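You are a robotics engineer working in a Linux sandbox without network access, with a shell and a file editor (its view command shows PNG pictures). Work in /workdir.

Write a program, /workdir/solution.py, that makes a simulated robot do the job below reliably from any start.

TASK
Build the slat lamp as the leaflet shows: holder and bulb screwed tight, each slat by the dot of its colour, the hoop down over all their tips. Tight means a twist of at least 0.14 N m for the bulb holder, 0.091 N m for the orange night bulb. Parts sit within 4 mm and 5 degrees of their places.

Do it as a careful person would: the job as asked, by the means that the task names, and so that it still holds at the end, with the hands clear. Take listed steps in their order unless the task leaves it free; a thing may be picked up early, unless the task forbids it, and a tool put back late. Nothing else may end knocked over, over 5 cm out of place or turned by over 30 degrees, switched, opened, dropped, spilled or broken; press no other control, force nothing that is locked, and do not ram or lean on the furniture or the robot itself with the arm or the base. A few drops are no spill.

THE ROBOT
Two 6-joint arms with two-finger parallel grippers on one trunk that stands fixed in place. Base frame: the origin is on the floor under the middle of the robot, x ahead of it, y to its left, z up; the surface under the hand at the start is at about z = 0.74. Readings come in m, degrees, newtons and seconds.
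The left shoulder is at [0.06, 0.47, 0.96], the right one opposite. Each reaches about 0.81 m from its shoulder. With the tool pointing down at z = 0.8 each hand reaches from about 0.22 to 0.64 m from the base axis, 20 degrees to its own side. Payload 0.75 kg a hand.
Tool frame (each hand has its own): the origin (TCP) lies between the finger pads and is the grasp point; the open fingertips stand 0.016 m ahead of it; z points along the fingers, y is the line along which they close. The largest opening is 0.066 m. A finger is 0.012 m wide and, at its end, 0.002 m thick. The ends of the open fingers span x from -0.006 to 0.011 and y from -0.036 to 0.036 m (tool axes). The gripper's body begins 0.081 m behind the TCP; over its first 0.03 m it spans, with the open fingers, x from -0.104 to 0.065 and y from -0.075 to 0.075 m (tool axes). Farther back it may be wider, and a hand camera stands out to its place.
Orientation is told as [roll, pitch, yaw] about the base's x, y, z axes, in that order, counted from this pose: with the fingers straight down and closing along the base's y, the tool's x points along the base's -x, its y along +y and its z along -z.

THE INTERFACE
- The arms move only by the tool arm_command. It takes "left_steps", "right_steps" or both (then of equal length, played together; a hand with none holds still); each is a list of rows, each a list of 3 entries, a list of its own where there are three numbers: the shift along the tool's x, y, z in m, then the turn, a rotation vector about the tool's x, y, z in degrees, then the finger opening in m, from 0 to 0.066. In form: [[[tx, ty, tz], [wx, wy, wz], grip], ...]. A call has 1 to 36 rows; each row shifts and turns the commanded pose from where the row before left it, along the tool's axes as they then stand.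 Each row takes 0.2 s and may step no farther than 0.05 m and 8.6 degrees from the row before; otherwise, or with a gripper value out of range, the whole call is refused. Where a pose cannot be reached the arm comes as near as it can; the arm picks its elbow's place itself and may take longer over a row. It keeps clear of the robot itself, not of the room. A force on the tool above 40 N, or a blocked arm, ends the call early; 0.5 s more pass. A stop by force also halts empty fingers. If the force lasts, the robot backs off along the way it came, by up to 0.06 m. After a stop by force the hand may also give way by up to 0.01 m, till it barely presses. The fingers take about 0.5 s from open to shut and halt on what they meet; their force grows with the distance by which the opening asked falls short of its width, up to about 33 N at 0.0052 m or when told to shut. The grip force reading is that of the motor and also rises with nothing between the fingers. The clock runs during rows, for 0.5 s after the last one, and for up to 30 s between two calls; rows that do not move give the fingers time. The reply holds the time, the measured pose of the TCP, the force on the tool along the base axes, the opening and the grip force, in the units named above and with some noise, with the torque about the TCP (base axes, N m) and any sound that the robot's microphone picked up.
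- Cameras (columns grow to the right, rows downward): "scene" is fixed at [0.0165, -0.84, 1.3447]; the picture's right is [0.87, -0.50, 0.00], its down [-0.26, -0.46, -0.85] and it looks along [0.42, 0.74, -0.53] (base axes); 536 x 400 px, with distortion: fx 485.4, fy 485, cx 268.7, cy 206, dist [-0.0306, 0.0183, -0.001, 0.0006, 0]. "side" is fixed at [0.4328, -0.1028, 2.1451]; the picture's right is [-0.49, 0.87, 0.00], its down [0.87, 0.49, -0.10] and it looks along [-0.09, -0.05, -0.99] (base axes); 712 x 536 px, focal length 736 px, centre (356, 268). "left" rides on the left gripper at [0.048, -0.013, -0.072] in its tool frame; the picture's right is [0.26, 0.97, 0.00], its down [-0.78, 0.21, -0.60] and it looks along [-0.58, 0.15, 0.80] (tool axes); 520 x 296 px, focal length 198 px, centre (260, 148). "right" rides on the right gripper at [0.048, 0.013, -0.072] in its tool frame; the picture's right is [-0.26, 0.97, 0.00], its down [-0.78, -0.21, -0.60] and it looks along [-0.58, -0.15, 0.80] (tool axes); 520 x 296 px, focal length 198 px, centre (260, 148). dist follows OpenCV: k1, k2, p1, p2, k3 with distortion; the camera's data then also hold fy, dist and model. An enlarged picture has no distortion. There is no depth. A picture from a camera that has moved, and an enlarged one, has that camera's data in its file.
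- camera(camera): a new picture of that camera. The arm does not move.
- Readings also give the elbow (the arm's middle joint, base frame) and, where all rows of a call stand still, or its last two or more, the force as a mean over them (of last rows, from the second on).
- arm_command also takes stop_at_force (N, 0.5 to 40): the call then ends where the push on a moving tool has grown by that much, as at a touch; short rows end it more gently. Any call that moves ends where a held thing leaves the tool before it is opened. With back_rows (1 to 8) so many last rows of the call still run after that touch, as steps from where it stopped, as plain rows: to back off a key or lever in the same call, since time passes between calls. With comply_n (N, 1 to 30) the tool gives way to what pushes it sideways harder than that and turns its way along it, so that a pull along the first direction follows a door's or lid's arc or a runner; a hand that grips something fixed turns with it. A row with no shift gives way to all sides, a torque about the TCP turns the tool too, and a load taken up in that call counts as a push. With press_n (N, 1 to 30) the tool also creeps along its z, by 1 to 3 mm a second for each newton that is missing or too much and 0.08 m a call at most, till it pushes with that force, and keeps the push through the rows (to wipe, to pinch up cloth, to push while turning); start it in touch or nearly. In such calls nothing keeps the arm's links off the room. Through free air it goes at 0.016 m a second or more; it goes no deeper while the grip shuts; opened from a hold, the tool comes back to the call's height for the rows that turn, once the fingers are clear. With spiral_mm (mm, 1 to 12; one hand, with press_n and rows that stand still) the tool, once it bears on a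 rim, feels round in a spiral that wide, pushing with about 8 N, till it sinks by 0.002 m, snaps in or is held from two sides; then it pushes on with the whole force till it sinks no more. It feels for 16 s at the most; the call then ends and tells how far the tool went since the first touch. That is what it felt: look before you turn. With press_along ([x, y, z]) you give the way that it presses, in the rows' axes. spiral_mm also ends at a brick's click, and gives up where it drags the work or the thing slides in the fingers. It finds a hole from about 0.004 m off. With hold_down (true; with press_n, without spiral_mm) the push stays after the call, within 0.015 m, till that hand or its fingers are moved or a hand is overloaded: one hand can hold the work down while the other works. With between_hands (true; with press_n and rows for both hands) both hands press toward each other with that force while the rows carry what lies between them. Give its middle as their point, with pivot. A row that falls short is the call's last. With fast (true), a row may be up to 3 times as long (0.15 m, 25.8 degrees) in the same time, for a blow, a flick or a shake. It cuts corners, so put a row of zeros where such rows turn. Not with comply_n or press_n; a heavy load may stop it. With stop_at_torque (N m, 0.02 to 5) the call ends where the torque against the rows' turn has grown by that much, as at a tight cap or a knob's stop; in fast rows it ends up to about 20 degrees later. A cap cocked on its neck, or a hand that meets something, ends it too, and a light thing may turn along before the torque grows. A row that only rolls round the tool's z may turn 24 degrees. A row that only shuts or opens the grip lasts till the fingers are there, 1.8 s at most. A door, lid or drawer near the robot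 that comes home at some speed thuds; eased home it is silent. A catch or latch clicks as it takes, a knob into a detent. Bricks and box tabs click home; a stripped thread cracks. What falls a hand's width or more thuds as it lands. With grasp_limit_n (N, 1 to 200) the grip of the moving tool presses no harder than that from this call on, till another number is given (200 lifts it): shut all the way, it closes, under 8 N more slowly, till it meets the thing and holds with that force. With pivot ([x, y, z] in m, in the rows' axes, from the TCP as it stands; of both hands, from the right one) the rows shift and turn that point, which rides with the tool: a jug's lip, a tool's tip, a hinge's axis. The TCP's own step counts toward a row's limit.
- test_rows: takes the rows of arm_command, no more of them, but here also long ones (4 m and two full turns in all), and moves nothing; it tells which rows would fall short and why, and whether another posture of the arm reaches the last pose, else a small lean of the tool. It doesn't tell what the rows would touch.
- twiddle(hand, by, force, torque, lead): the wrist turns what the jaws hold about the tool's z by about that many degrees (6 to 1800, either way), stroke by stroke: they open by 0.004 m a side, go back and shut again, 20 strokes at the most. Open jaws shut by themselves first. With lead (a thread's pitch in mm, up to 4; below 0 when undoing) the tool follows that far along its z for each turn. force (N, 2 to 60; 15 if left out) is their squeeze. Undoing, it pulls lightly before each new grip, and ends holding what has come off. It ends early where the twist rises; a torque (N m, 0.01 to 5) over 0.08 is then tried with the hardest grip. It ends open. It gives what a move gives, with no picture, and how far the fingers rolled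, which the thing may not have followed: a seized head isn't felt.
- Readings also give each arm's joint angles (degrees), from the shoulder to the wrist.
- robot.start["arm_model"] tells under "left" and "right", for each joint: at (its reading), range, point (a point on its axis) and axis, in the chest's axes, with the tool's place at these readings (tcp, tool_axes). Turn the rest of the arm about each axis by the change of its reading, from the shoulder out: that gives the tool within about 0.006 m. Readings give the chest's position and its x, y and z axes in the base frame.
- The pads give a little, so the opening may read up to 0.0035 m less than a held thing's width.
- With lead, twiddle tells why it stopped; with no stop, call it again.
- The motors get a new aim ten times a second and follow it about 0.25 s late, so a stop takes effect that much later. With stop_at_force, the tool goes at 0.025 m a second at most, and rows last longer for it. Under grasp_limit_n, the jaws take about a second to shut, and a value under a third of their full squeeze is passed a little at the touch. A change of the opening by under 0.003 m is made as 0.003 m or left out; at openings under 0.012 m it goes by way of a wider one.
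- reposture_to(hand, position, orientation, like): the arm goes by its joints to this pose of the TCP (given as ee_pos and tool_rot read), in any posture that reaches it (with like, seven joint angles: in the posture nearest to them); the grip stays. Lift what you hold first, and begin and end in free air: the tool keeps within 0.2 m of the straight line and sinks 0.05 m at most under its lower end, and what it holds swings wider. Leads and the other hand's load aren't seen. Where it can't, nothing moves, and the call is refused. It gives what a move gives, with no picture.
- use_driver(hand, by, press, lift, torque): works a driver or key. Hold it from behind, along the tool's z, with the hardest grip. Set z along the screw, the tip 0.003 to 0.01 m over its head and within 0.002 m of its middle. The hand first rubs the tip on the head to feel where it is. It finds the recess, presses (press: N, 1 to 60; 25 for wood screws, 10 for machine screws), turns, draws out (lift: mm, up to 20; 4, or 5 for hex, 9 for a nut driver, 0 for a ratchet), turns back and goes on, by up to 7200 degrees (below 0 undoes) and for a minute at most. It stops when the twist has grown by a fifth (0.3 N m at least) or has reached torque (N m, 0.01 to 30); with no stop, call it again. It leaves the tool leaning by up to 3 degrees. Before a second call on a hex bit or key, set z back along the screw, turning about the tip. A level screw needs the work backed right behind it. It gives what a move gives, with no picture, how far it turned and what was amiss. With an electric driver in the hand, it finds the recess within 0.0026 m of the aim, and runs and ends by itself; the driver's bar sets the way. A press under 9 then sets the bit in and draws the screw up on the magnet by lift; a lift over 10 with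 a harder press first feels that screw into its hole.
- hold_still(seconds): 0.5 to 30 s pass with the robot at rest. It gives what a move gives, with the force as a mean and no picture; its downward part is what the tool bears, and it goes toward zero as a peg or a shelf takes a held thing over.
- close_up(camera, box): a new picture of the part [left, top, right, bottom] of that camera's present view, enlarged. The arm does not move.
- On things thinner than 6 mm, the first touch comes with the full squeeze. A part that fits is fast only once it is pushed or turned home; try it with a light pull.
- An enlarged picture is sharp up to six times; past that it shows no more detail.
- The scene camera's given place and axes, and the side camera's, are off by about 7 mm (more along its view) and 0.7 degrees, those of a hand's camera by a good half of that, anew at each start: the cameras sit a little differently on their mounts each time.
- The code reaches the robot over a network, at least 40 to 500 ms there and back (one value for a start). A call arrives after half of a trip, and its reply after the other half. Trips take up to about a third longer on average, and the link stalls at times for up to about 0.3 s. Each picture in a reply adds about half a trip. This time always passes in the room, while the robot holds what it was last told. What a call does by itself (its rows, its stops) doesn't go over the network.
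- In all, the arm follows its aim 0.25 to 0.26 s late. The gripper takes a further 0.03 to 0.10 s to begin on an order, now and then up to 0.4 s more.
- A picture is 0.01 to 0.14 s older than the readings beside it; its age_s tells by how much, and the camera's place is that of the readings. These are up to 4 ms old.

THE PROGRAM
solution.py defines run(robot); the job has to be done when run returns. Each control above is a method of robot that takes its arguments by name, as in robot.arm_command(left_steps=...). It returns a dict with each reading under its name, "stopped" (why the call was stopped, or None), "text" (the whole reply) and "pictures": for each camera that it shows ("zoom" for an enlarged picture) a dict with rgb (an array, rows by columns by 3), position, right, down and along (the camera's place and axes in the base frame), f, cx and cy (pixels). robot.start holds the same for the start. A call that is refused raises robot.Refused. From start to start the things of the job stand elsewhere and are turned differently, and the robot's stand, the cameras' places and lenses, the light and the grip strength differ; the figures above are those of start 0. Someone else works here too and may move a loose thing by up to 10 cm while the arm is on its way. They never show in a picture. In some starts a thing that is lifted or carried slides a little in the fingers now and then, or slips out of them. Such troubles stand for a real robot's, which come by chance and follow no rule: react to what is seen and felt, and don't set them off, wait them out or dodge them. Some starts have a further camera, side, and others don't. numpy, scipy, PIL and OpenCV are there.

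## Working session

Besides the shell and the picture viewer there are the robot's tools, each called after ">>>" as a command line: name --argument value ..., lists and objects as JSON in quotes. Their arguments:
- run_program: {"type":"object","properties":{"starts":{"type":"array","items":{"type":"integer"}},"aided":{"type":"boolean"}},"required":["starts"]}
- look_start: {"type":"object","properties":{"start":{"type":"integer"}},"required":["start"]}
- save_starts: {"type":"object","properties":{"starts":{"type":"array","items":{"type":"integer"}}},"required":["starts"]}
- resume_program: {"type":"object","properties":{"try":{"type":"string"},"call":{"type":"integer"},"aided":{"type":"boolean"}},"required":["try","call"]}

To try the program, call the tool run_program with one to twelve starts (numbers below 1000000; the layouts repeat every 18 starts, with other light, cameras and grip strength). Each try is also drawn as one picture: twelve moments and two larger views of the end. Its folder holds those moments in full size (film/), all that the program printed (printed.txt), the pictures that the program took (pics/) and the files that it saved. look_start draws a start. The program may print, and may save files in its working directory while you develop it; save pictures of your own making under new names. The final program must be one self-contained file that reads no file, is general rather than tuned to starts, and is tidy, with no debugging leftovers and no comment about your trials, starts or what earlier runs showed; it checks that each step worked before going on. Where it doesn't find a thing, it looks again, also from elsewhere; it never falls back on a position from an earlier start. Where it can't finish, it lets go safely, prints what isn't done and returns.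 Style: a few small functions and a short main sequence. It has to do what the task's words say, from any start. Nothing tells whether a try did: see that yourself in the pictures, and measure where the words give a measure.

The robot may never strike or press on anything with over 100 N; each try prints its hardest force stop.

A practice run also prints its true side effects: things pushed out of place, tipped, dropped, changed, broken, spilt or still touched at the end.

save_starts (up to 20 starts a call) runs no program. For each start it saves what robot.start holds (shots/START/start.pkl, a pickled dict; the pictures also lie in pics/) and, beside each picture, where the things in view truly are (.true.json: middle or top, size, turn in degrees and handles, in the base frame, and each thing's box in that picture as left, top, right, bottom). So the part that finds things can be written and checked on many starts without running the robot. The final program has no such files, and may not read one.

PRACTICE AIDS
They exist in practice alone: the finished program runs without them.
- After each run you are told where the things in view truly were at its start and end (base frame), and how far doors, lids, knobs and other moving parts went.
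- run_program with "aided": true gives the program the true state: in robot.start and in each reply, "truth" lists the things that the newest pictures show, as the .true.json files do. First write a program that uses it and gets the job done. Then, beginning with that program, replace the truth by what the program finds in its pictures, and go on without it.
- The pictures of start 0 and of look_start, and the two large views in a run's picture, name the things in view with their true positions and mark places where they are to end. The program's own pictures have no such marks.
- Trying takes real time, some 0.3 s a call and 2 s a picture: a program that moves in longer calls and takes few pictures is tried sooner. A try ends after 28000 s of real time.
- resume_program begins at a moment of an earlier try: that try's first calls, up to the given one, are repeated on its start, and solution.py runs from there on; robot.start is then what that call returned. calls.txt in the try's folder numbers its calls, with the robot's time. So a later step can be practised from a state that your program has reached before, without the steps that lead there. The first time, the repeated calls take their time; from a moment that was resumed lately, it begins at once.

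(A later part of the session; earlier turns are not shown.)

```bash
cd /workdir && cat src/10_head.py src/20_arm.py src/25_room.py src/30_lamp.py
```

```text
"""Builds the slat lamp: holder, bulb, twelve slats and the hoop, in the leaflet's order.

The arms' readings are some degrees off, so each arm first calibrates itself on the dots of the
lamp's base. After that every part is measured in the hand cameras before it is taken, while it is
held and once it is placed. Lengths are in metres, angles in radians, places in the base frame.
"""
import itertools
from collections import namedtuple
from contextlib import suppress
from functools import cached_property

import cv2
import numpy as np
from scipy.ndimage import gaussian_filter, label
from scipy.optimize import least_squares, linear_sum_assignment
from scipy.sparse.csgraph import dijkstra
from scipy.spatial.distance import cdist
from scipy.spatial.transform import Rotation
from scipy.special import softmax

MM, DEG = 0.001, np.pi / 180
X, Y, Z = np.eye(3)

# The kit.
TABLE_Z, MAT_Z, RACK_Z, DISC_Z = 0.740, 0.751, 0.766, 0.781
DOT_RING, DOT_RADIUS, SLOT_RING = 57 * MM, 4.3 * MM, 48 * MM
SLOT_ANGLES, SLOT_DEPTH = np.arange(12) * 30 * DEG, 16 * MM
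SLOT_ORDER = (0, 1, 11, 2, 3, 4, 8, 9, 10, 5, 6, 7)  # as in the leaflet: far, left, right, near
SLAT, FOOT = np.array([18, 3, 125]) * MM, np.array([[-9, 0, 0], [9, 0, 0]]) * MM
HOOP_HEIGHT = 99 * MM
# Heights over the disc at the thread's start and end, the turn between them, the twist asked and the squeeze for it.
Thread = namedtuple("Thread", "start seat angle twist squeeze")
THREADS = {"holder": Thread(6.5 * MM, 0, 1080 * DEG, 0.14, 20), "bulb": Thread(24.6 * MM, 21 * MM, 550 * DEG, 0.091, 14)}
SLAT_COLOURS = ("red", "yellow", "green", "blue")
HUES = {"red": (1, 0.5), "yellow": (0.3, 2.2), "green": (-0.55, 0.85), "blue": (-0.35, -0.2),  # as hue() gives them
        "cream": (0.07, 0.22), "orange": (0.36, 0.9), "brown": (0.35, 0.33)}

# The arms.
UPPER_ARM, FOREARM, HAND, REACH = 0.30594, 0.3, 0.1997, 0.602
JOINT_LOW = np.array([-170, -178, 0, -170, 12, -171]) * DEG
JOINT_HIGH = np.array([170, -12, 143, 170, 122, 171]) * DEG
FRICTION = np.array([0.13, 0.42, 0.2, 0.07, 0.14, 0.07]) * DEG  # how far each joint trails its command
WIDE, LIFT = 66 * MM, 28 * MM
CLEAR = 0.42  # how clearly a part has to show
PATCH = 0.14  # how far round its middle a picture of the table is searched


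class Trouble(Exception):
    """A step that did not work."""


class NoWay(Trouble):
    """A place that an arm cannot get to."""


class DeadEnd(Exception):
    """A step that is not worth another try."""


# ---------------------------------------------------------------- geometry

def unit(v):
    return v / np.linalg.norm(v, axis=-1, keepdims=True)


def turn(rotvec):
    return Rotation.from_rotvec(rotvec).as_matrix()


def rotvec(matrix):
    return Rotation.from_matrix(matrix).as_rotvec()


def about(axis, angle):
    """Rotation matrices about the x, y or z axis (0, 1, 2), for one angle or an array of them."""
    i, j = (axis + 1) % 3, (axis + 2) % 3
    m = np.zeros(np.shape(angle) + (3, 3))
    m[..., axis, axis] = 1
    m[..., i, i] = m[..., j, j] = np.cos(angle)
    m[..., j, i] = np.sin(angle)
    m[..., i, j] = -m[..., j, i]
    return m


def heading(angle):
    return np.stack([np.cos(angle), np.sin(angle), np.zeros_like(angle)], -1)


def pose(position=(0, 0, 0), axes=np.eye(3)):
    position = np.asarray(position, float)
    m = np.zeros(np.broadcast_shapes(position.shape[:-1], axes.shape[:-2]) + (4, 4))
    m[..., :3, :3], m[..., :3, 3], m[..., 3, 3] = axes, position, 1
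    return m


def place(frame, points):
    """Points given in a frame, in the frame's parent."""
    return points @ frame[:3, :3].T + frame[:3, 3]


def shifted(frame, shift):
    return pose(shift) @ frame


def nudged(frame, change):
    """The frame after a shift and a turn (six numbers) along and about its own axes."""
    return frame @ pose(change[:3], turn(change[3:6]))


def sizes(*six):
    """Three shifts in mm and three turns in degrees."""
    return np.array(six) * np.repeat([MM, DEG], 3)


def pointing(direction):
    """Axes with z along a direction that is not plumb, and x as far up as it can be."""
    z = unit(direction)
    y = unit(np.cross(z, Z))
    return np.stack([np.cross(y, z), y, z], -1)


def downward(yaw, lean=0.0, roll=0.0):
    """Axes of a tool that points down, turned by yaw, then tipped about its own y and x."""
    return about(2, yaw) @ np.diag([-1.0, 1, -1]) @ about(1, lean) @ about(0, roll)


inverse = np.linalg.inv
WRIST_TO_TOOL = np.array([[0, 0, 1.0], [0, 1, 0], [-1, 0, 0]])


def links(shoulder, q):
    """Elbow, wrist and tool frame at the joint angles q, given the frame in which the shoulder is fixed."""
    upper = shoulder[:3, :3] @ about(2, q[..., 0]) @ about(1, q[..., 1])
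    fore = upper @ about(1, q[..., 2])
    axes = fore @ about(0, q[..., 3]) @ about(1, q[..., 4]) @ about(0, q[..., 5]) @ WRIST_TO_TOOL
    elbow = shoulder[:3, 3] + UPPER_ARM * upper[..., 0]
    wrist = elbow + FOREARM * fore[..., 0]
    return elbow, wrist, pose(wrist + HAND * axes[..., 2], axes)


def joint_angles(shoulder, tool):
    """Joint angles, elbow up, for a tool frame; the arm is straight where it is out of reach."""
    tool = inverse(shoulder) @ tool
    w = tool[..., :3, 3] - HAND * tool[..., :3, 2]
    span = np.linalg.norm(w, axis=-1)
    bend = np.arccos(np.clip((span ** 2 - UPPER_ARM ** 2 - FOREARM ** 2) / (2 * UPPER_ARM * FOREARM), -1, 1))
    waist = np.arctan2(w[..., 1], w[..., 0])
    lift = -np.arcsin(w[..., 2] / span) - np.arctan2(FOREARM * np.sin(bend), UPPER_ARM + FOREARM * np.cos(bend))
    m = np.swapaxes(about(2, waist) @ about(1, lift + bend), -1, -2) @ tool[..., :3, :3] @ WRIST_TO_TOOL.T
    return np.stack([waist, lift, bend, np.arctan2(m[..., 1, 0], -m[..., 2, 0]),
                     np.arccos(np.clip(m[..., 0, 0], -1, 1)), np.arctan2(m[..., 0, 1], m[..., 0, 2])], -1)


def camera_frame(picture):
    axes = np.array([picture["right"], picture["down"], picture["along"]]).T
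    return pose(picture["position"], turn(rotvec(axes)))


class View:
    """A picture together with the true frame of its camera."""

    def __init__(self, picture, frame, joints=None):
        self.rgb = np.asarray(picture["rgb"])
        self.smooth = cv2.GaussianBlur(self.rgb, (0, 0), 0.8)
        self.hiding, self.floor = np.zeros((0, 4)), 0  # balls that may hide things in it, and a level that does
        self.focal, self.centre = picture["f"], np.array([picture["cx"], picture["cy"]])
        self.frame, self.joints = frame, joints

    def pixels(self, points, frame=None):
        frame = self.frame if frame is None else frame
        local = (points - frame[:3, 3]) @ frame[:3, :3]
        return local[..., :2] / np.maximum(local[..., 2:], 1e-3) * self.focal + self.centre

    def shows(self, pixels, margin=1):
        return np.all((pixels > margin) & (pixels < np.array(self.rgb.shape[1::-1]) - margin), -1)

    def sees(self, points, margin=1):
        return self.shows(self.pixels(points), margin) & (points[:, 2] > self.floor) & in_sight(self.frame[:3, 3], points, self.hiding)

    def colours(self, pixels, image=None):
        """Colours at a two-dimensional array of pixels."""
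        image = self.rgb if image is None else image
        u = np.clip(pixels - 0.5, -9, 9999).astype(np.float32)
        return cv2.remap(image, u, None, cv2.INTER_LINEAR, borderMode=cv2.BORDER_REPLICATE).astype(np.float32)

    def from_above(self, middle, half, step):
        """The level square round a point as seen from straight above: columns along x, rows along y."""
        return self.colours(self.pixels(level_grid(middle, half, step)))


def level_grid(middle, half, step):
    count = int(round(half / step))
    line = np.arange(-count, count + 1) * step
    return middle + line[None, :, None] * X + line[:, None, None] * Y


# ---------------------------------------------------------------- the arms

class Arm:
    """One arm with its hand camera. Its poses are true ones: the readings corrected by calibration."""

    # How large the errors may be: joint offsets, shift and turn of the shoulder, shift and turn of the camera.
    ERROR_SIZE = np.r_[np.array([1, 0.6, 0.5, 2.5, 2.5, 4]) * DEG, sizes(8, 8, 8, 0.6, 0.6, 0.6), sizes(4, 4, 4, 0.4, 0.4, 0.4)]

    def __init__(self, robot, side):
        self.robot, self.side, self.reply, self.other = robot, side, robot.start, None
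        self.read_shoulder = pose(np.add(robot.start["chest position"], robot.start["arm_model"][side]["point"][1]))
        self.command = self.read_pose(robot.start)
        self.joints = joint_angles(self.read_shoulder, self.command)
        self.read_mount = inverse(self.command) @ camera_frame(robot.start["pictures"][side])
        self.size = np.array(robot.start["pictures"][side]["rgb"].shape[1::-1])
        self.lens = View(robot.start["pictures"][side], None)
        self.errors, self.sightings, self.gain = np.zeros(18), [], 1
        self.goal, self.slack, self.sag = self.joints, np.zeros(6), np.zeros(6)
        self.opening, self.load, self.hold, self.parked = WIDE, None, None, False
        self.trail, self.random = [self.joints], np.random.default_rng(0)  # trail: where its last swings ended

    def read(self, name):
        return np.array(self.reply[f"{self.side}_{name}"], float)

    def read_pose(self, reply):
        axes = Rotation.from_euler("xyz", reply[f"{self.side}_tool_rot"], degrees=True).as_matrix()
        return pose(reply[f"{self.side}_ee_pos"], axes @ downward(0.0))

    def note(self, read_pose, resting):
        """Takes up a new reading of the tool. An arm at rest creeps toward its command, which uses up its slack."""
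        before, self.joints = self.joints, joint_angles(self.read_shoulder, read_pose)
        if resting:
            self.goal, self.slack = self.goal + self.joints - before, self.slack - self.joints + before
        if self.load is not None:
            self.load.frame = self.tool() @ self.hold

    @property
    def shoulder(self):
        return nudged(self.read_shoulder, self.errors[6:12])

    @property
    def mount(self):
        return nudged(self.read_mount, self.errors[12:])

    def tool(self, q=None):
        return links(self.shoulder, (self.joints if q is None else q) + self.errors[:6])[2]

    def solve(self, tool):
        return joint_angles(self.shoulder, tool) - self.errors[:6]

    def reaches(self, tool, reach=REACH):
        q = self.solve(tool)
        span = np.linalg.norm(tool[..., :3, 3] - HAND * tool[..., :3, 2] - self.shoulder[:3, 3], axis=-1)
        return (span < reach) & np.all((q > JOINT_LOW) & (q < JOINT_HIGH), -1)

    def balls(self):
        """Balls that fill the hand and what it holds, in the tool's frame."""
        if self.load is None:
            return hand_balls(self.opening)
        return np.r_[hand_balls(self.read("width")), place_balls(self.hold, self.load.balls)]

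    def body(self):
        """Boxes round upper arm, forearm, hand and fingers."""
        elbow, wrist, tool = links(self.shoulder, self.joints + self.errors[:6])
        return [beam(self.shoulder[:3, 3], elbow, 0.09), beam(elbow, wrist, 0.08),
                Thing("hand", tool @ pose([-0.022, 0, -0.24]), (0.19, 0.165, 0.176)),
                Thing("fingers", tool @ pose([0, 0, -0.064]), (0.06, self.opening + 0.054, 0.08))]

    def send(self, commands, **options):
        """Plays commanded tool frames, one a row."""
        for first in range(0, len(commands), 36):
            frames = np.array([self.command, *commands[first:first + 36]])
            rows = [[step[:3, 3].tolist(), (rotvec(step[:3, :3]) / DEG).tolist(), float(self.opening)]
                    for step in inverse(frames[:-1]) @ frames[1:]]
            try:
                self.reply = self.robot.arm_command(**{f"{self.side}_steps": rows}, **options)
            except self.robot.Refused as refusal:
                self.goal, self.sag = self.joints, self.joints + self.slack - joint_angles(self.read_shoulder, self.command)
                raise Trouble(f"the {self.side} arm refuses to move: {refusal}") from refusal
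            self.command = frames[-1]
            for arm in (self, self.other):
                arm.note(arm.read_pose(self.reply), resting=arm is not self)
            mishap = self.reply["stopped"] or "out of reach" in self.reply["text"] and "fell short"
            if mishap:
                self.command, self.goal = self.read_pose(self.reply), self.joints
            if self.load is not None and self.read("width") < MM:
                self.load, self.goal, mishap = None, self.joints, "lost what it held"
            if mishap:
                raise Trouble(f"the {self.side} arm {mishap}")

    def friction(self, q):
        """How far each joint trails; shoulder and elbow trail more the more they have to bear."""
        return FRICTION + np.array([0, 1.55 * np.linalg.norm(links(np.eye(4), q)[1][:2]), 0.19 * np.sin(q[2]), 0, 0, 0]) * DEG

    def follow(self, path, rest=1):
        """Runs through joint angles, one set a row, leading each joint by what friction and sag hold back."""
        commands, self.parked = [], False
        for q in list(path) + [path[-1]] * rest:
            change = q - self.goal
            self.slack = np.where(abs(change) > 0.01 * DEG, np.sign(change) * self.friction(q), self.slack)
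            commands.append(links(self.read_shoulder, q + self.slack - self.sag)[2])
            self.goal = q
        self.send(commands)

    def settle(self):
        """Learns the sag from where the joints have come to rest in free air."""
        self.sag, self.goal = self.sag + self.joints - self.goal, self.joints

    def swing(self, end):
        """Moves to a set of joint angles, easing in and out."""
        tools = self.tool(np.linspace(self.goal, end, 9))
        steps = inverse(tools[:-1]) @ tools[1:]
        rows = 8 * max(np.linalg.norm(steps[:, :3, 3], axis=1).max() / 0.022,
                       np.linalg.norm(rotvec(steps[:, :3, :3]), axis=1).max() / (4.8 * DEG))
        ease = (1 - np.cos(np.linspace(0, np.pi, int(rows) + 4)[1:])) / 2
        self.follow(self.goal + ease[:, None] * (end - self.goal))
        self.trail = self.trail[-12:] + [end]
        self.settle()

    def slide(self, target, step=5 * MM):
        """Moves the tool in a straight line."""
        start = self.tool(self.goal)
        shift, spin = target[:3, 3] - start[:3, 3], rotvec(target[:3, :3] @ start[:3, :3].T)
        rows = int(max(np.linalg.norm(shift) / step, np.linalg.norm(spin) / (3 * DEG))) + 1
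        part = np.linspace(0, 1, rows + 1)[1:, None]
        self.follow(self.solve(pose(start[:3, 3] + part * shift, turn(part * spin) @ start[:3, :3])))

    def rise(self, height=LIFT, away=Z):
        tools = shifted(self.tool(), np.linspace(0, height, 8)[:, None] * away)
        self.slide(tools[np.flatnonzero(self.reaches(tools)).max(initial=0)])
        self.settle()

    def steer(self, target, hold=np.eye(4), free=True):
        """A fine step of the tool, or of a frame that it holds, toward a target. Tells how far off it is then.

        The arm follows small turns only in jumps, so the step is a pure shift: the best of many that are tried
        on a model of the joints' friction.
        """
        if free:
            self.settle()
        play = self.friction(self.goal)
        shift = (target - self.tool(self.goal) @ hold)[:3, 3]
        for spread in (4 * MM, 1.5 * MM, 0.4 * MM):
            shifts = shift + self.random.normal(0, spread, (1500, 3))
            changes = joint_angles(self.read_shoulder, shifted(self.command, shifts)) - joint_angles(self.read_shoulder, self.command)
            taken_up = np.clip(self.slack + 0.9 * changes, -play, play) - self.slack
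            misses = (self.tool(self.goal + changes - taken_up) @ hold - target)[:, :3, 3]
            best = np.linalg.norm(np.c_[misses / MM * [3, 3, 1], taken_up / (0.3 * DEG)], axis=1).argmin()
            shift = shifts[best]
        self.goal, self.slack = self.goal + changes[best] - taken_up[best], self.slack + taken_up[best]
        self.send(shifted(self.command, np.outer((0.5, 1, 1), shift)), comply_n=30)
        return (self.tool() @ hold - target)[:3, 3]

    def grip(self, opening, **options):
        self.opening = opening
        self.send([self.command] * 3, **options)
        return self.read("width")

    def look(self, points=None):
        """A new picture, enlarged round the given points if there are any."""
        if points is None:
            reply = self.robot.camera(camera=self.side)
        else:
            pixels = np.clip(self.lens.pixels(points, self.tool() @ self.mount), 0, self.size)
            low, high = pixels.min(0), pixels.max(0)
            size = self.size * np.clip(((high - low) / self.size).max(), 1 / 6, 1)
            corner = np.clip((low + high - size) / 2, 0, self.size - size)
            reply = self.robot.close_up(camera=self.side, box=np.r_[corner, corner + size].round().astype(int).tolist())
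        picture, = reply["pictures"].values()
        self.note(camera_frame(picture) @ inverse(self.read_mount), resting=True)
        return View({**picture, "rgb": cv2.convertScaleAbs(picture["rgb"], alpha=self.gain)}, self.tool() @ self.mount, self.joints)

    def calibrate(self, lamp, loose):
        """Fits the arm's errors to all that it has seen of the lamp's dots; if loose, the lamp's frame too."""
        def misfit(scaled):
            self.errors = scaled[:18] * self.ERROR_SIZE
            dots = dots_of(nudged(lamp, scaled[18:] * freedom))
            cameras = self.tool(np.array([view.joints for view, _, _ in self.sightings])) @ self.mount
            off = [(view.pixels(dots[numbers], camera) - pixels).ravel() / view.focal * 1000
                   for camera, (view, numbers, pixels) in zip(cameras, self.sightings)]
            return np.concatenate(off + [scaled])

        freedom = sizes(100, 100, 0, 0, 0, 10) * loose
        best = np.r_[self.errors / self.ERROR_SIZE, np.zeros(6)]
        for loss in ("linear", "soft_l1"):
            best = least_squares(misfit, best, loss=loss).x
        misfit(best)
        for view, _, _ in self.sightings:
            view.frame = self.tool(view.joints) @ self.mount
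        return nudged(lamp, best[18:] * freedom)


# ---------------------------------------------------------------- keeping clear of things

class Thing:
    """Something that takes up room: a box of this size that stands on the origin of its frame."""

    def __init__(self, name, frame, size, colour=None):
        self.name, self.frame, self.size, self.colour = name, frame, np.array(size, float), colour
        self.on_lamp = self.in_doubt = False
        self.move, self.tries = None, 0  # the move that it is on, and how often that has been tried

    def distances(self, points):
        outside = abs((points - self.middle) @ self.frame[:3, :3]) - self.size / 2
        return np.linalg.norm(np.maximum(outside, 0), axis=-1) + np.minimum(outside.max(-1), 0)

    @property
    def middle(self):
        return place(self.frame, Z * self.size / 2)

    @property
    def upright(self):
        return self.frame[2, 2] > 0.95

    @property
    def corners(self):
        return place(self.frame, np.array(list(itertools.product((-0.5, 0.5), (-0.5, 0.5), (0, 1)))) * self.size)

    @cached_property
    def balls(self):
        """Balls that fill it, as rows of x, y, z and radius in its own frame."""
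        radius = max(self.size.min() / 2, 3 * MM)
        room = np.maximum(self.size / 2 - radius, 0)
        centres = itertools.product(*(np.linspace(-r, r, int(np.ceil(r / radius)) + 1) for r in room))
        return np.array([(x, y, z + self.size[2] / 2, radius) for x, y, z in centres])


CLUTTER = Thing("whatever else lies about", pose([0.6, 0, TABLE_Z - 0.2]), (2, 3, 0.28))


def place_balls(frame, balls):
    return np.c_[place(frame, balls[:, :3]), balls[:, 3]]


def beam(start, end, width):
    return Thing("arm", pose(start, pointing(end - start)), (width, width, np.linalg.norm(end - start)))


def hand_balls(opening):
    """Balls that fill a gripper, as rows of x, y, z and radius in the tool's frame."""
    balls = [(0, y, -88, 24) for y in range(-60, 61, 20)] + [(x, 0, -118, 29) for x in (-88, -62, -36)]
    balls += [(53, y, -84, 17) for y in (-24, -8, 8, 24)] + [(36, 0, -108, 24), (0, 0, -125, 36)]
    balls += [(0, 0, z, 45) for z in (-165, -200)]
    for z, side in itertools.product((15, 11, 6, 0, -7, -15, -25, -37, -50, -64), (-1, 1)):
        half_width, outer, radius = (np.interp(z, (-55, -15, 16), along) for along in ((28, 16, 6), (27, 14, 2), (10, 6, 1)))
        balls += [(2 + x * (half_width - radius), side * (opening / MM / 2 + outer - radius), z, radius) for x in (-1, 0, 1)]
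    return np.array(balls) * MM


def gaps(arm, q, things, balls):
    """How far the arm, with these balls at its tool, is from the nearest thing at each set of joint angles."""
    elbow, wrist, tool = links(arm.shoulder, q + arm.errors[:6])
    forearm = wrist[:, None] + np.linspace(0.15, 1, 6)[:, None] * (elbow - wrist)[:, None]
    centres = np.concatenate([balls[:, :3] @ np.swapaxes(tool[:, :3, :3], 1, 2) + tool[:, None, :3, 3], forearm], 1)
    radii = np.broadcast_to(np.r_[balls[:, 3], [0.04] * 6], centres.shape[:2])
    result = np.full(radii.shape, 0.05)
    for thing in things:
        extent = abs(thing.frame[:3, :3]) @ thing.size / 2
        near = (abs(centres - thing.middle) - extent).max(-1) < radii + 0.05
        result[near] = np.minimum(result[near], thing.distances(centres[near]) - radii[near])
    return result.min(1, initial=0.05)


def waypoints(arm, start, end, count):
    """Joint angles at random round the way between two sets of them, most of them higher up."""
    random = arm.random
    ends = arm.tool(np.array([start, end]))[random.integers(2, size=count)]
    shifts = random.normal(0, 0.03, (count, 3)) + random.uniform(0, 0.16, (count, 1)) * Z
    lifted = shifted(ends, shifts)
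    between = start + random.uniform(-0.2, 1.2, (count, 1)).clip(0, 1) * (end - start)
    between += random.normal(0, np.array([5, 6, 14, 8, 12, 10]) * DEG, (count, 6))
    between[:, 1] -= random.uniform(0, 25 * DEG, count)
    between = between.clip(JOINT_LOW + DEG, JOINT_HIGH - DEG)
    return np.r_[arm.solve(lifted[arm.reaches(lifted)]), between[arm.reaches(arm.tool(between))]]


def find_route(arm, end, things, balls, needed):
    """Corners of a way to the joint angles end that keeps clear of the things; if it is badly needed, a narrow one will do."""
    ends = np.array([arm.goal, end])
    end_gaps, end_heights = gaps(arm, ends, things, balls), gaps(arm, ends, [CLUTTER], balls)
    end_places = arm.tool(ends)[:, :3, 3]

    def clear(q, margin):
        away = np.linalg.norm(arm.tool(q)[:, None, :3, 3] - end_places, axis=2)
        return ((gaps(arm, q, things, balls) > np.minimum(margin, (end_gaps - 1.5 * MM + 0.2 * away).min(1)))
                & (gaps(arm, q, [CLUTTER], balls) > np.minimum(0, (end_heights - 10 * MM + 0.3 * away).min(1))))

    for margin, count in ((22 * MM, 60), (16 * MM, 120), (11 * MM, 6), (11 * MM, 250), (4 * MM, 6))[:4 + needed]:
        nodes = np.r_[arm.trail, waypoints(arm, *ends, count)]
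        nodes = np.r_[ends, nodes[clear(nodes, margin)]]
        lengths = np.linalg.norm((nodes[:, None] - nodes) * [0.55, 0.55, 0.4, 0.25, 0.3, 0.15], axis=2)
        costs, proven = lengths + 0.08, set()
        for _ in range(3 * count + 200):
            total, before = dijkstra(costs, indices=0, return_predecessors=True)
            if np.isinf(total[1]):
                break
            chain = [1]
            while chain[0]:
                chain.insert(0, before[chain[0]])
            for a, b in set(zip(chain, chain[1:])) - proven:
                if not clear(np.linspace(nodes[a], nodes[b], int(lengths[a, b] / (8 * MM)) + 3), margin).all():
                    costs[a, b] = costs[b, a] = 0
                    break
                proven.add((a, b))
            else:
                return nodes[chain[1:]]
    raise NoWay(f"there is no free way for the {arm.side} arm")


def fixtures(board):
    """What stands still round the lamp's base: table, mat, the robot's plate, racks, stand and leaflet."""
    def block(name, x, y, z, size, tip=0.0):
        return Thing(name, board @ pose([x, y, z - DISC_Z], about(1, tip)), size)

    return [Thing("table", pose([0.6, 0, TABLE_Z - 0.2]), (2, 3, 0.2)),
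            Thing("robot's plate", pose([-0.1, 0, TABLE_Z]), (0.62, 1.3, 0.1)),
            *(Thing("shoulder", pose([0.06, y, TABLE_Z]), (0.14, 0.14, 0.26)) for y in (-0.47, 0.47)),
            block("mat", -0.015, 0, TABLE_Z, (0.32, 0.76, MAT_Z - TABLE_Z)),
            block("plate", 0, 0, MAT_Z, (0.15, 0.15, 0.02)),
            block("disc", 0, 0, MAT_Z, (0.125, 0.125, DISC_Z - MAT_Z)),
            block("rack", -0.012, 0.155, MAT_Z, (0.28, 0.032, RACK_Z - MAT_Z)),
            block("rack", -0.012, -0.155, MAT_Z, (0.28, 0.032, RACK_Z - MAT_Z)),
            block("stand", 0.0495, -0.3, MAT_Z, (0.028, 0.028, RACK_Z - MAT_Z)),
            block("leaflet", 0.208, 0, TABLE_Z - 0.023, (0.1, 0.45, 0.31), 27 * DEG)]


# ---------------------------------------------------------------- seeing the lamp's base

def dots_of(lamp):
    return place(lamp, DOT_RING * heading(SLOT_ANGLES))


def find_slot_ring(view, middle, half):
    """Where the ring of dark slots shows near a point: its score and the pixels of the dots round it."""
    top = view.from_above(middle, half + 0.06, MM).max(2)
    dark = cv2.morphologyEx(top, cv2.MORPH_BLACKHAT, np.ones((9, 9), np.uint8))
    grid = level_grid(np.zeros(3), 0.06, MM)
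    best = (-1, None)
    for scale, yaw in itertools.product(np.linspace(0.85, 1.15, 7), np.arange(-12, 13, 4) * DEG):
        outward = heading(SLOT_ANGLES + yaw)
        slots = (abs(grid @ outward.T - scale * SLOT_RING) < 2 * MM) & (abs(grid @ np.cross(Z, outward).T) < 9 * MM)
        pattern = cv2.GaussianBlur(slots.any(2).astype(np.float32), (0, 0), 1.5)
        _, score, _, at = cv2.minMaxLoc(cv2.matchTemplate(dark, pattern, cv2.TM_CCOEFF_NORMED))
        if score > best[0]:
            centre = middle + np.array([at[0] * MM - half, at[1] * MM - half, 0])
            best = (score, view.pixels(centre + scale * DOT_RING * outward))
    return best


def find_dot(view, point, search):
    """The pixel of the round dot near a point of the disc, or None."""
    step = 0.25 * MM
    patch = view.from_above(point, search + 6 * MM, step)
    radius = np.linalg.norm(level_grid(np.zeros(3), 6 * MM, step), axis=2)
    window = (radius < DOT_RADIUS + 1.4 * MM).astype(np.float32)
    disc = np.clip((DOT_RADIUS - radius) / (0.6 * MM) + 0.5, 0, 1)
    disc = ((disc - np.average(disc, weights=window)) * window).astype(np.float32)
    explained, variation = 0, 60 * window.sum()
    for channel in cv2.split(patch):
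        explained += cv2.matchTemplate(channel, disc, cv2.TM_CCORR) ** 2 / (disc ** 2).sum()
        variation += (cv2.matchTemplate(channel ** 2, window, cv2.TM_CCORR)
                      - cv2.matchTemplate(channel, window, cv2.TM_CCORR) ** 2 / window.sum())
    match = explained / variation
    _, score, _, (i, j) = cv2.minMaxLoc(match)
    if score < 0.6 or not 0 < min(i, j) <= max(i, j) < len(match) - 1:
        return None
    peak = [k + (a - c) / (2 * (a - 2 * b + c)) for k, (a, b, c) in ((i, match[j, i - 1:i + 2]), (j, match[j - 1:j + 2, i]))]
    found = point + np.r_[np.array(peak) - (len(match) - 1) / 2, 0] * step
    return view.pixels(found) if view.shows(view.pixels(found + DOT_RADIUS * heading(SLOT_ANGLES))).all() else None


def find_dots(view, lamp, search):
    """The dots that show: their numbers and their pixels."""
    found = {k: find_dot(view, dot, search) for k, dot in enumerate(dots_of(lamp))}
    numbers = [k for k in found if found[k] is not None]
    return numbers, np.array([found[k] for k in numbers]).reshape(-1, 2)


def fit_lamp(view, lamp, numbers, pixels, free=sizes(50, 50, 30, 9, 9, 12)):
    """The lamp's frame that puts its dots at these pixels; free tells how far it may move each way."""
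    def misfit(scaled):
        off = view.pixels(dots_of(nudged(lamp, scaled * free))[numbers]) - pixels
        return np.r_[off.ravel() / view.focal * 1000, scaled]

    rough = least_squares(misfit, np.zeros(6)).x
    return nudged(lamp, least_squares(misfit, rough, loss="soft_l1").x * free)


def sight_lamp(view, lamp, half):
    """Dots of the empty base in a picture whose camera may be far off: their numbers and pixels, or None."""
    score, pixels = find_slot_ring(view, lamp[:3, 3], half)
    if score < 0.3:
        return None
    numbers, camera = list(range(12)), view.frame
    for search in (6 * MM, 4 * MM, 2 * MM):
        view.frame = lamp @ inverse(fit_lamp(view, lamp, numbers, pixels)) @ view.frame
        numbers, pixels = find_dots(view, lamp, search)
        if len(numbers) < 6:
            break
    view.frame = camera
    return (numbers, pixels) if len(numbers) >= 6 else None
```

```bash
cd /workdir && cat src/40_sight.py src/50_moves.py
```

```text
# ---------------------------------------------------------------- seeing the parts

def lathe(*profile):
    """Points of a round body, from pairs of height and radius in mm."""
    ring = heading(np.arange(36) * 10 * DEG)
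    return np.concatenate([height * Z + radius * ring for height, radius in profile]) * MM


def spiral(radius, low, high):
    return (np.linspace(low, high, 24)[:, None] * Z + radius * heading(np.arange(24) * 105 * DEG)) * MM


def slat_shape():
    rim = [(-1, 0, 0), (1, 0, 0)] + [(np.cos(a), 116, np.sin(a)) for a in np.linspace(0, np.pi, 11)]
    return np.array([(x * r, y, z + up * r) for x, z, up in rim for r, y in ((9, 0.7), (9, -0.7), (8.3, 1.5), (8.3, -1.5))]) * MM


# The convex pieces of each part, in its own frame.
SHAPES = {"slat": [slat_shape()],
          "holder": [lathe((0, 14.2), (3, 14.7), (36, 14.7), (38, 14.2))],
          "bulb": [lathe((18, 7), (21, 9.5), (29, 12.7), (49, 12.8), (55.5, 11), (59, 7), (60, 3)), lathe((0, 3), (4, 6), (18, 6.5))],
          "hoop": [lathe((0, 59.5), (15, 59.5))]}
# Points at which each part shows its colour.
PAINT = {"slat": spiral(0, 20, 115), "holder": spiral(11, 7, 31), "bulb": spiral(6, 36, 52), "hoop": spiral(48, 12, 12)}


def in_sight(camera, points, balls):
    """Whether each point is seen from the camera's place without a ball in between."""
    to_balls, distances = balls[:, :3] - camera, np.linalg.norm(points - camera, axis=-1, keepdims=True)
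    along = (points - camera) / distances @ to_balls.T
    between = (along > 35 * MM) & (along < distances)
    return ~(between & (along ** 2 > (to_balls ** 2).sum(1) - (balls[:, 3] + MM) ** 2)).any(-1)


def outline(view, name, frame):
    """Points on the part's outline in a picture, their outward normals there, and the part's mask."""
    points, normals, mask = [], [], np.zeros(view.rgb.shape[:2], np.uint8)
    for shape in SHAPES[name]:
        corners = place(frame, shape)
        corners = corners[cv2.convexHull(view.pixels(corners).astype(np.float32), returnPoints=False)[:, 0]]
        pixels = view.pixels(corners)
        sides = np.roll(pixels, -1, 0) - pixels
        ends = np.r_[0, np.cumsum(np.linalg.norm(sides, axis=1))]
        at = np.interp(np.arange(1, ends[-1], np.clip(ends[-1] / 150, 2, 5)), ends, np.arange(len(ends)))[:2000]
        side = at.astype(int)
        points.append(corners[side] + (at - side)[:, None] * (np.roll(corners, -1, 0) - corners)[side])
        normals.append(unit(sides[side] @ [[0, -1], [1, 0]]))
        cv2.fillConvexPoly(mask, (np.clip(pixels - 0.5, -3e4, 3e4) * 16).astype(np.int32), 1, shift=4)
    points, normals = np.concatenate(points), np.concatenate(normals)
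    keep = view.sees(points, 4) & (view.colours((view.pixels(points) + 2 * normals)[None], mask)[0] == 0)
    return points[keep], normals[keep], mask


def hue(colours):
    """Colours without their brightness: how much redder than green and how much greener than blue they are."""
    return -np.diff(np.log(colours + 8.0))


def colour_match(colours, name):
    """From 0 to 1, how like the named colour these are, allowing for light that makes it paler or deeper."""
    seen, known = hue(colours), np.array(HUES[name])
    depth = np.clip(seen @ known / (known @ known), 0.55, 1.3)
    off = np.linalg.norm(seen - depth[..., None] * known, axis=-1) / (0.16 + 0.12 * np.linalg.norm(known))
    return np.exp(-off ** 2) * (colours.max(-1) > (100 if name in ("cream", "orange") else 30))


def colour_change(colours, axis):
    """How the colour changes along an axis of a picture; mere shading counts for less."""
    light = np.log(colours + 20)
    return 2 * np.gradient(light - 0.6 * light.mean(-1, keepdims=True), axis=axis)


def edge_offsets(view, points, normals, mask, reach):
    """How far outward from each point of an outline the picture puts the edge, how surely, and the contrast."""
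    step = max(0.7, reach / 14)
    offsets = np.arange(-16, 17) * step
    lines = view.pixels(points)[:, None] + offsets[:, None] * normals[:, None]
    colours, inside = view.colours(lines, view.smooth), view.colours(lines, mask) > 0
    bins = tuple(np.moveaxis(colours // 8, -1, 0).astype(int))
    shares = []
    for part in (inside, ~inside & (offsets > 0)):
        counts = np.zeros((32, 32, 32))
        np.add.at(counts, bins, part / (part.sum() + 1))
        shares.append(gaussian_filter(counts, 1)[bins] + 2e-5)
    belongs = np.clip(np.log(shares[0] / shares[1]), -2, 2)
    edges = 1 - 0.04 / (np.linalg.norm(colour_change(colours, 1), axis=-1) + 0.04)
    evidence = 0.5 * (np.cumsum(belongs, 1) - belongs / 2) + 4 * edges - 2 * (offsets / reach) ** 2
    weights = softmax(evidence, axis=1)
    mean = weights @ offsets
    return mean, np.sqrt(weights @ offsets ** 2 - mean ** 2 + step ** 2 / 2), edges[:, 15:18].max(1)


def clearness(view, thing, frame):
    """From 0 to 1, how well a picture shows a part at a frame: its outline, on every side, and its colour."""
    points, normals, mask = outline(view, thing.name, frame)
    if len(points) < 20:
        return 0
    legible = view.colours(view.pixels(points)[None], view.smooth)[0, :, 1] < 248  # glare tells nothing either way
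    if legible.mean() < 0.35:
        return 0
    points, normals = points[legible], normals[legible]
    contrasts, sides = edge_offsets(view, points, normals, mask, 4)[2], np.exp(6 * (normals @ normals.T - 1))
    score = (contrasts.mean() + (sides @ contrasts / sides.sum(1)).min()) / 2 * (0.7 + 0.3 * legible.mean())
    colours = paint(view, thing.name, frame)
    if thing.colour and len(colours) > 3:
        light = np.log(colours.max(1) + 8)
        score *= min(1, 1.7 * np.mean(colour_match(colours, thing.colour) * (light > np.median(light) - 0.4)))
    return score + 0.12 * (thing.colour == "cream")  # which stands out but faintly from the table


def paint(view, name, frame):
    points = place(frame, PAINT[name])
    return view.colours(view.pixels(points)[None], view.smooth)[0, view.sees(points)]


def outline_misfit(view, name, frame, pivot, freedom, reach):
    """For each point of the outline: how the freedoms move it, its share, and where the edge is and how surely."""
    points, normals, mask = outline(view, name, frame)
    if len(points) < 10:
        return np.zeros((0, 9))
    scale = view.focal / np.linalg.norm(points - view.frame[:3, 3], axis=1).mean()
    tries = [view.pixels(place(nudged(pivot, 0.01 * step) @ inverse(pivot), points)) for step in np.diag(freedom)]
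    slopes = ((np.array(tries) - view.pixels(points)) * normals).sum(-1).T / 0.01
    shares = 1 / np.exp(30 * (normals @ normals.T - 1)).sum(1)  # short sides count as much as long ones
    return np.column_stack([slopes, shares, *edge_offsets(view, points, normals, mask, max(reach * scale, 4))[:2]])


def fit_part(views, thing, pivot, freedom, starts):
    """Fits a part's outline to the pictures, moving it along and about the axes of pivot by about freedom.

    Tells how clearly it shows then, and if it does, the part keeps its new frame.
    """
    best, on_pivot = (0, thing.frame), inverse(pivot) @ thing.frame
    views = [view for view in views if len(outline(view, thing.name, thing.frame)[0]) >= 30] or views
    for change in np.random.default_rng(0).normal(0, 1, (starts, 6)) * (np.arange(starts)[:, None] > 0):
        for reach in np.array([6, 6, 4, 3, 2, 1.5, 1, 0.6]) * MM:
            moved = nudged(pivot, change * freedom)
            table = np.concatenate([outline_misfit(view, thing.name, moved @ on_pivot, moved, freedom, reach) for view in views])
            slopes, (shares, offsets, spreads), step = table[:, :6], table[:, 6:].T, np.zeros(6)
            for loose in (6, 3, 2):
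                weights = 3 * shares / (spreads ** 2 + ((offsets - slopes @ step) / loose) ** 2)
                step = np.linalg.solve(slopes.T * weights @ slopes + np.eye(6), slopes.T * weights @ offsets - change)
            change = change + step
        frame = nudged(pivot, change * freedom) @ on_pivot
        score = np.mean([clearness(view, thing, frame) for view in views]) - 0.002 * change @ change
        best = max(best, (score, frame), key=lambda fit: fit[0])
    if best[0] > CLEAR:
        thing.frame = best[1]
    return best[0]


def edge_field(image):
    """The strength of the edge at each pixel, times the cosine and the sine of twice its direction."""
    across, down = (colour_change(cv2.GaussianBlur(image, (0, 0), 1), axis) for axis in (1, 0))
    change = np.sqrt((across ** 2 + down ** 2).sum(-1, keepdims=True))
    return np.dstack([(across ** 2 - down ** 2).sum(-1), 2 * (across * down).sum(-1)]) / (change + 1e-6) / (change + 0.02)


def scan(view, thing, frames, half):
    """Slides the look of a part at each of the frames over a level square; the best matches come first."""
    step, camera, level = 1.5 * MM, view.frame[:3, 3], place(frames[0], Z * thing.size / 2)
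    pad, found = round(thing.size.max() / 2 / step) + 8, []
    top = view.from_above(level, half + pad * step, step)
    field = np.dstack([edge_field(top), np.minimum(2.5 * colour_match(top, thing.colour), 1)]).astype(np.float32)
    field *= view.shows(view.pixels(level_grid(level, half + pad * step, step)), 3)[..., None]

    def flat(points):
        on_level = camera + (points - camera) * (level[2] - camera[2]) / (points[:, 2:] - camera[2])
        return np.clip((on_level - level)[:, :2] / step + pad, 0, 2 * pad)

    for frame in frames:
        mask, painted = np.zeros((2 * pad + 1, 2 * pad + 1, 3), np.float32), np.zeros((2 * pad + 1,) * 2)
        for shape in SHAPES[thing.name]:
            cv2.fillConvexPoly(mask, cv2.convexHull((16 * flat(place(frame, shape))).astype(np.int32)), (1, 1, 1), shift=4)
        np.add.at(painted, tuple(flat(place(frame, PAINT[thing.name])).round().astype(int).T[::-1]), 0.02)
        edges = edge_field(mask)
        match = cv2.matchTemplate(field, np.dstack([edges / np.linalg.norm(edges, axis=2).sum(), painted]).astype(np.float32), cv2.TM_CCORR)
        for j, i in np.argwhere((match == cv2.dilate(match, np.ones((15, 15)))) & (match > 0.6)):
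            found.append((match[j, i], shifted(frame, np.r_[np.array([i, j]) - len(match) // 2, 0] * step)))
    return [frame for _, frame in sorted(found, key=lambda match: -match[0])]


# ---------------------------------------------------------------- choosing how to move a thing

Grasp = namedtuple("Grasp", "tool cost width opening")  # tool: the tool's frame in the thing's
Move = namedtuple("Move", "cost arm source grasp target entry", defaults=[0])


def pinch(point, axes):
    """The tool frame that has the middle of the fingers' ends at a point."""
    return pose(point - axes @ np.array([3, 0, 9]) * MM, axes)


def slat_grasps():
    """Near the tip: by the faces, best with a lean at which the hand's camera sees the foot, or by the edges."""
    grasps = []
    for lean, flip in itertools.product(range(-70, 71, 5), (0, 180)):
        cost = abs(lean + 5) / 12 + 3 * (not -15 <= lean <= 10)
        for depth in (6, 12):
            tool = pinch(Z * (SLAT[2] - depth * MM), downward(flip * DEG, lean * DEG))
            grasps.append(Grasp(tool, cost + (depth < 10), SLAT[1], 13 * MM))
        tool = pinch(Z * (SLAT[2] - 13 * MM), downward((flip + 90) * DEG, lean * DEG))
        grasps.append(Grasp(tool, cost + 12, SLAT[0], 24 * MM))
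    return grasps


def spare_grasps():
    """Anywhere along a slat, by the faces or by the edges; by these with no more of the fingers than gets down beside it."""
    grasps = []
    for height, lean, side, flip in itertools.product((12, 38, 62, 86, 110), range(42, 181, 12), (-1, 1), range(0, 360, 90)):
        axes, width = downward(flip * DEG, side * lean * DEG), SLAT[int(flip % 180 == 0)]
        short = np.sign(axes[1, 2].round(3)) * (7 * abs(axes[1, 2]) + 5 * abs(axes[1, 0]) - 1) * MM * Y
        if lean < 140 or height < 20:
            cost = 4 + abs(lean - 90) / 25 + abs(height - 55) / 20
            grasps.append(Grasp(pinch(height * MM * Z - short, axes), cost, width, width + 9 * MM))
    return grasps


def round_grasps(heights, width, extra=0):
    """Across a round body at heights on its axis, with the hand tipped from its top end by any angle."""
    grasps = []
    for height, tip, flip, spin in itertools.product(heights, range(35, 140, 10), (0, 1), range(-36, 37, 9)):
        axes = about(2, spin * DEG) @ downward(flip * np.pi, (1 - 2 * flip) * tip * DEG)
        short = (1 + abs(spin) / 12) * MM * (axes[:, 2] * [1, 1, 0])  # keeps the lower finger off the mat
        cost = abs(spin) / 12 + abs(tip - 55) / 30 + abs(height - heights[0]) / 8 + extra
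        grasps.append(Grasp(pinch(height * MM * Z - short, axes), cost, width, width + 10 * MM))
    return grasps


def hoop_grasps():
    """By the wall, with one finger inside; higher up if the hand leans so far that this finger would meet the ring."""
    grasps = []
    for lean, flip in itertools.product(range(-60, 61, 10), (0, 180)):
        tool = pinch(np.array([0, 48.5, max(9, 5 + abs(lean) / 7.5)]) * MM, downward(flip * DEG, lean * DEG))
        grasps.append(Grasp(tool, (lean / 25) ** 2, 22 * MM, 34 * MM))
    return grasps


def likenesses(name, frame):
    """The frames in which a part takes up the same room in the same way."""
    if name == "slat":
        return frame @ pose(axes=about(2, np.array([0, np.pi])))
    if abs(frame[2, 2]) > 0.8:
        return frame @ pose(axes=about(2, np.arange(24) * 15 * DEG))
    return pose(frame[:3, 3], pointing(frame[:3, 2]))[None]


def awkwardness(arm, tools, opening, things):
    """What speaks against the hand going straight down to each of these frames; infinite where it cannot."""
    both = np.stack([tools, shifted(tools, LIFT * Z)])
    possible = arm.reaches(both).all(0) & (tools[..., 2, 2] < -0.3)
    cost = np.full(possible.shape, np.inf)
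    if possible.any():
        q = arm.solve(both[:, possible])
        gap = gaps(arm, q.reshape(-1, 6), things, hand_balls(opening)).reshape(2, -1).min(0) / MM
        strain = np.maximum(0, 25 * DEG - q[1, :, 2]) * 8 + np.maximum(0, 25 * DEG - q[0, :, 4]) * 8
        cost[possible] = np.where(gap > -1, 20 / (abs(gap) + 2) + 20 * (gap < 0), np.inf) + strain + 0.2 * abs(q[0, :, 3:]) @ [1, 0, 1]
    return cost


def grasp_costs(frames, choices, things):
    """Half the cost of a move, for each of the thing's frames and each choice of arm and grasp."""
    costs = np.zeros((len(frames), len(choices)))
    for arm, opening in {(arm, grasp.opening) for arm, grasp in choices}:
        alike = [k for k, choice in enumerate(choices) if choice[0] is arm and choice[1].opening == opening]
        costs[:, alike] = awkwardness(arm, frames[:, None] @ np.array([choices[k][1].tool for k in alike]), opening, things)
    return costs + [(grasp.cost + (arm.side == "left") + 6) / 2 for arm, grasp in choices]


def whims(thing, choices):
    """Costs by chance that grow with each failure, so that other grasps get their turn."""
    return thing.tries * np.random.default_rng(thing.tries).random(len(choices))


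def plan_move(arms, thing, target, things, rests=np.zeros((0, 4, 4))):
    """The first move of the least awkward way to the target, by way of the rests if that helps."""
    others = [other for other in things if other is not thing]
    sources, targets = likenesses(thing.name, thing.frame), likenesses(thing.name, target)
    choices = list(itertools.product(arms, KINDS[thing.name].grasps))
    costs = grasp_costs(np.r_[sources, targets], choices, others) + whims(thing, choices)
    useful = np.union1d(*(np.argsort(part.min(0))[:100] for part in np.split(costs, [len(sources)])))
    if len(rests):
        choices = [choices[k] for k in useful]
        costs = np.r_[costs[:, useful], grasp_costs(rests, choices, others)]
    frames = np.r_[sources, targets, rests]
    steps = np.array([(row + costs).min(1) for row in costs])
    to_go = dijkstra(steps, indices=len(sources) + np.arange(len(targets)), min_only=True)
    totals = (steps + to_go)[:len(sources), len(sources):]
    start, end = np.add(np.unravel_index(totals.argmin(), totals.shape), (0, len(sources)))
    arm, grasp = choices[(costs[start] + costs[end]).argmin()]
    return Move(totals.min(), arm, frames[start], grasp, frames[end])


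def plan_pickup(arms, slat, things):
    """The least awkward way to get hold of a slat at all. The move has no target: the slat has to change hands."""
    choices = list(itertools.product(arms, KINDS["slat"].grasps + spare_grasps()))
    costs = grasp_costs(slat.frame[None], choices, [other for other in things if other is not slat])[0] + whims(slat, choices)
    arm, grasp = choices[costs.argmin()]
    return Move(costs.min(), arm, slat.frame, grasp, None)


def plan_handover(giver, taker, target, things):
    """The move that takes a slat from the other hand in the air: on to the target if it can, else with the tip left free."""
    frames = pose([0.32, 0, 1.02], Rotation.random(3000, random_state=giver.load.tries).as_matrix()) @ pose(-Z * SLAT / 2)

    def strain(arm, tool):
        inward = (frames @ tool)[:, 1, 2] * -np.sign(arm.shoulder[1, 3])
        return np.where(inward > 0.2, awkwardness(arm, frames @ tool, 0, []) + 10 * (inward - 0.7) ** 2, np.inf)

    frames = frames[np.isfinite(strain(giver, inverse(giver.hold)))]
    giving, hand = strain(giver, inverse(giver.hold)), place_balls(inverse(giver.hold), hand_balls(WIDE / 2))
    grasps, targets = KINDS["slat"].grasps, likenesses("slat", target)
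    costs = grasp_costs(targets, [(taker, grasp) for grasp in grasps], things)
    moves = [Move(costs[j, k], taker, None, grasps[k], targets[j]) for j, k in np.argwhere(np.isfinite(costs))]
    moves += [Move(40 + grasp.cost, taker, None, grasp, None) for grasp in spare_grasps() if grasp.width < 5 * MM and grasp.tool[2, 3] < 0.07]
    best = Move(np.inf, taker, None, None, None)
    for move in sorted(moves, key=lambda move: move.cost):
        balls = place_balls(move.grasp.tool, hand_balls(move.grasp.opening))
        if move.cost < best.cost and (cdist(balls[:, :3], hand[:, :3]) - balls[:, 3:] - hand[:, 3]).min() > 15 * MM:
            costs = move.cost + giving + strain(taker, move.grasp.tool)
            best = min(best, move._replace(cost=costs.min(), source=frames[costs.argmin()]), key=lambda move: move.cost)
    return best


def slot_frame(slot):
    """The frame of a slat in a slot, in the lamp's frame."""
    return pose(SLOT_RING * heading(SLOT_ANGLES[slot]) - SLOT_DEPTH * Z, about(2, SLOT_ANGLES[slot] + np.pi / 2))


# Per part: its box, the ways to take it, and how far it enters what takes it.
Kind = namedtuple("Kind", "size grasps entry")
KINDS = {"slat": Kind(SLAT, slat_grasps(), SLOT_DEPTH),
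         "holder": Kind(np.array([29.5, 29.5, 38]) * MM, round_grasps((22, 30, 10), 29.5 * MM), 3.5 * MM),
         "bulb": Kind(np.array([25.5, 25.5, 60]) * MM, round_grasps((38, 45), 25.5 * MM) + round_grasps((11,), 13 * MM, 3), 13.4 * MM),
         "hoop": Kind(np.array([119, 119, 15]) * MM, hoop_grasps(), 10 * MM)}
```

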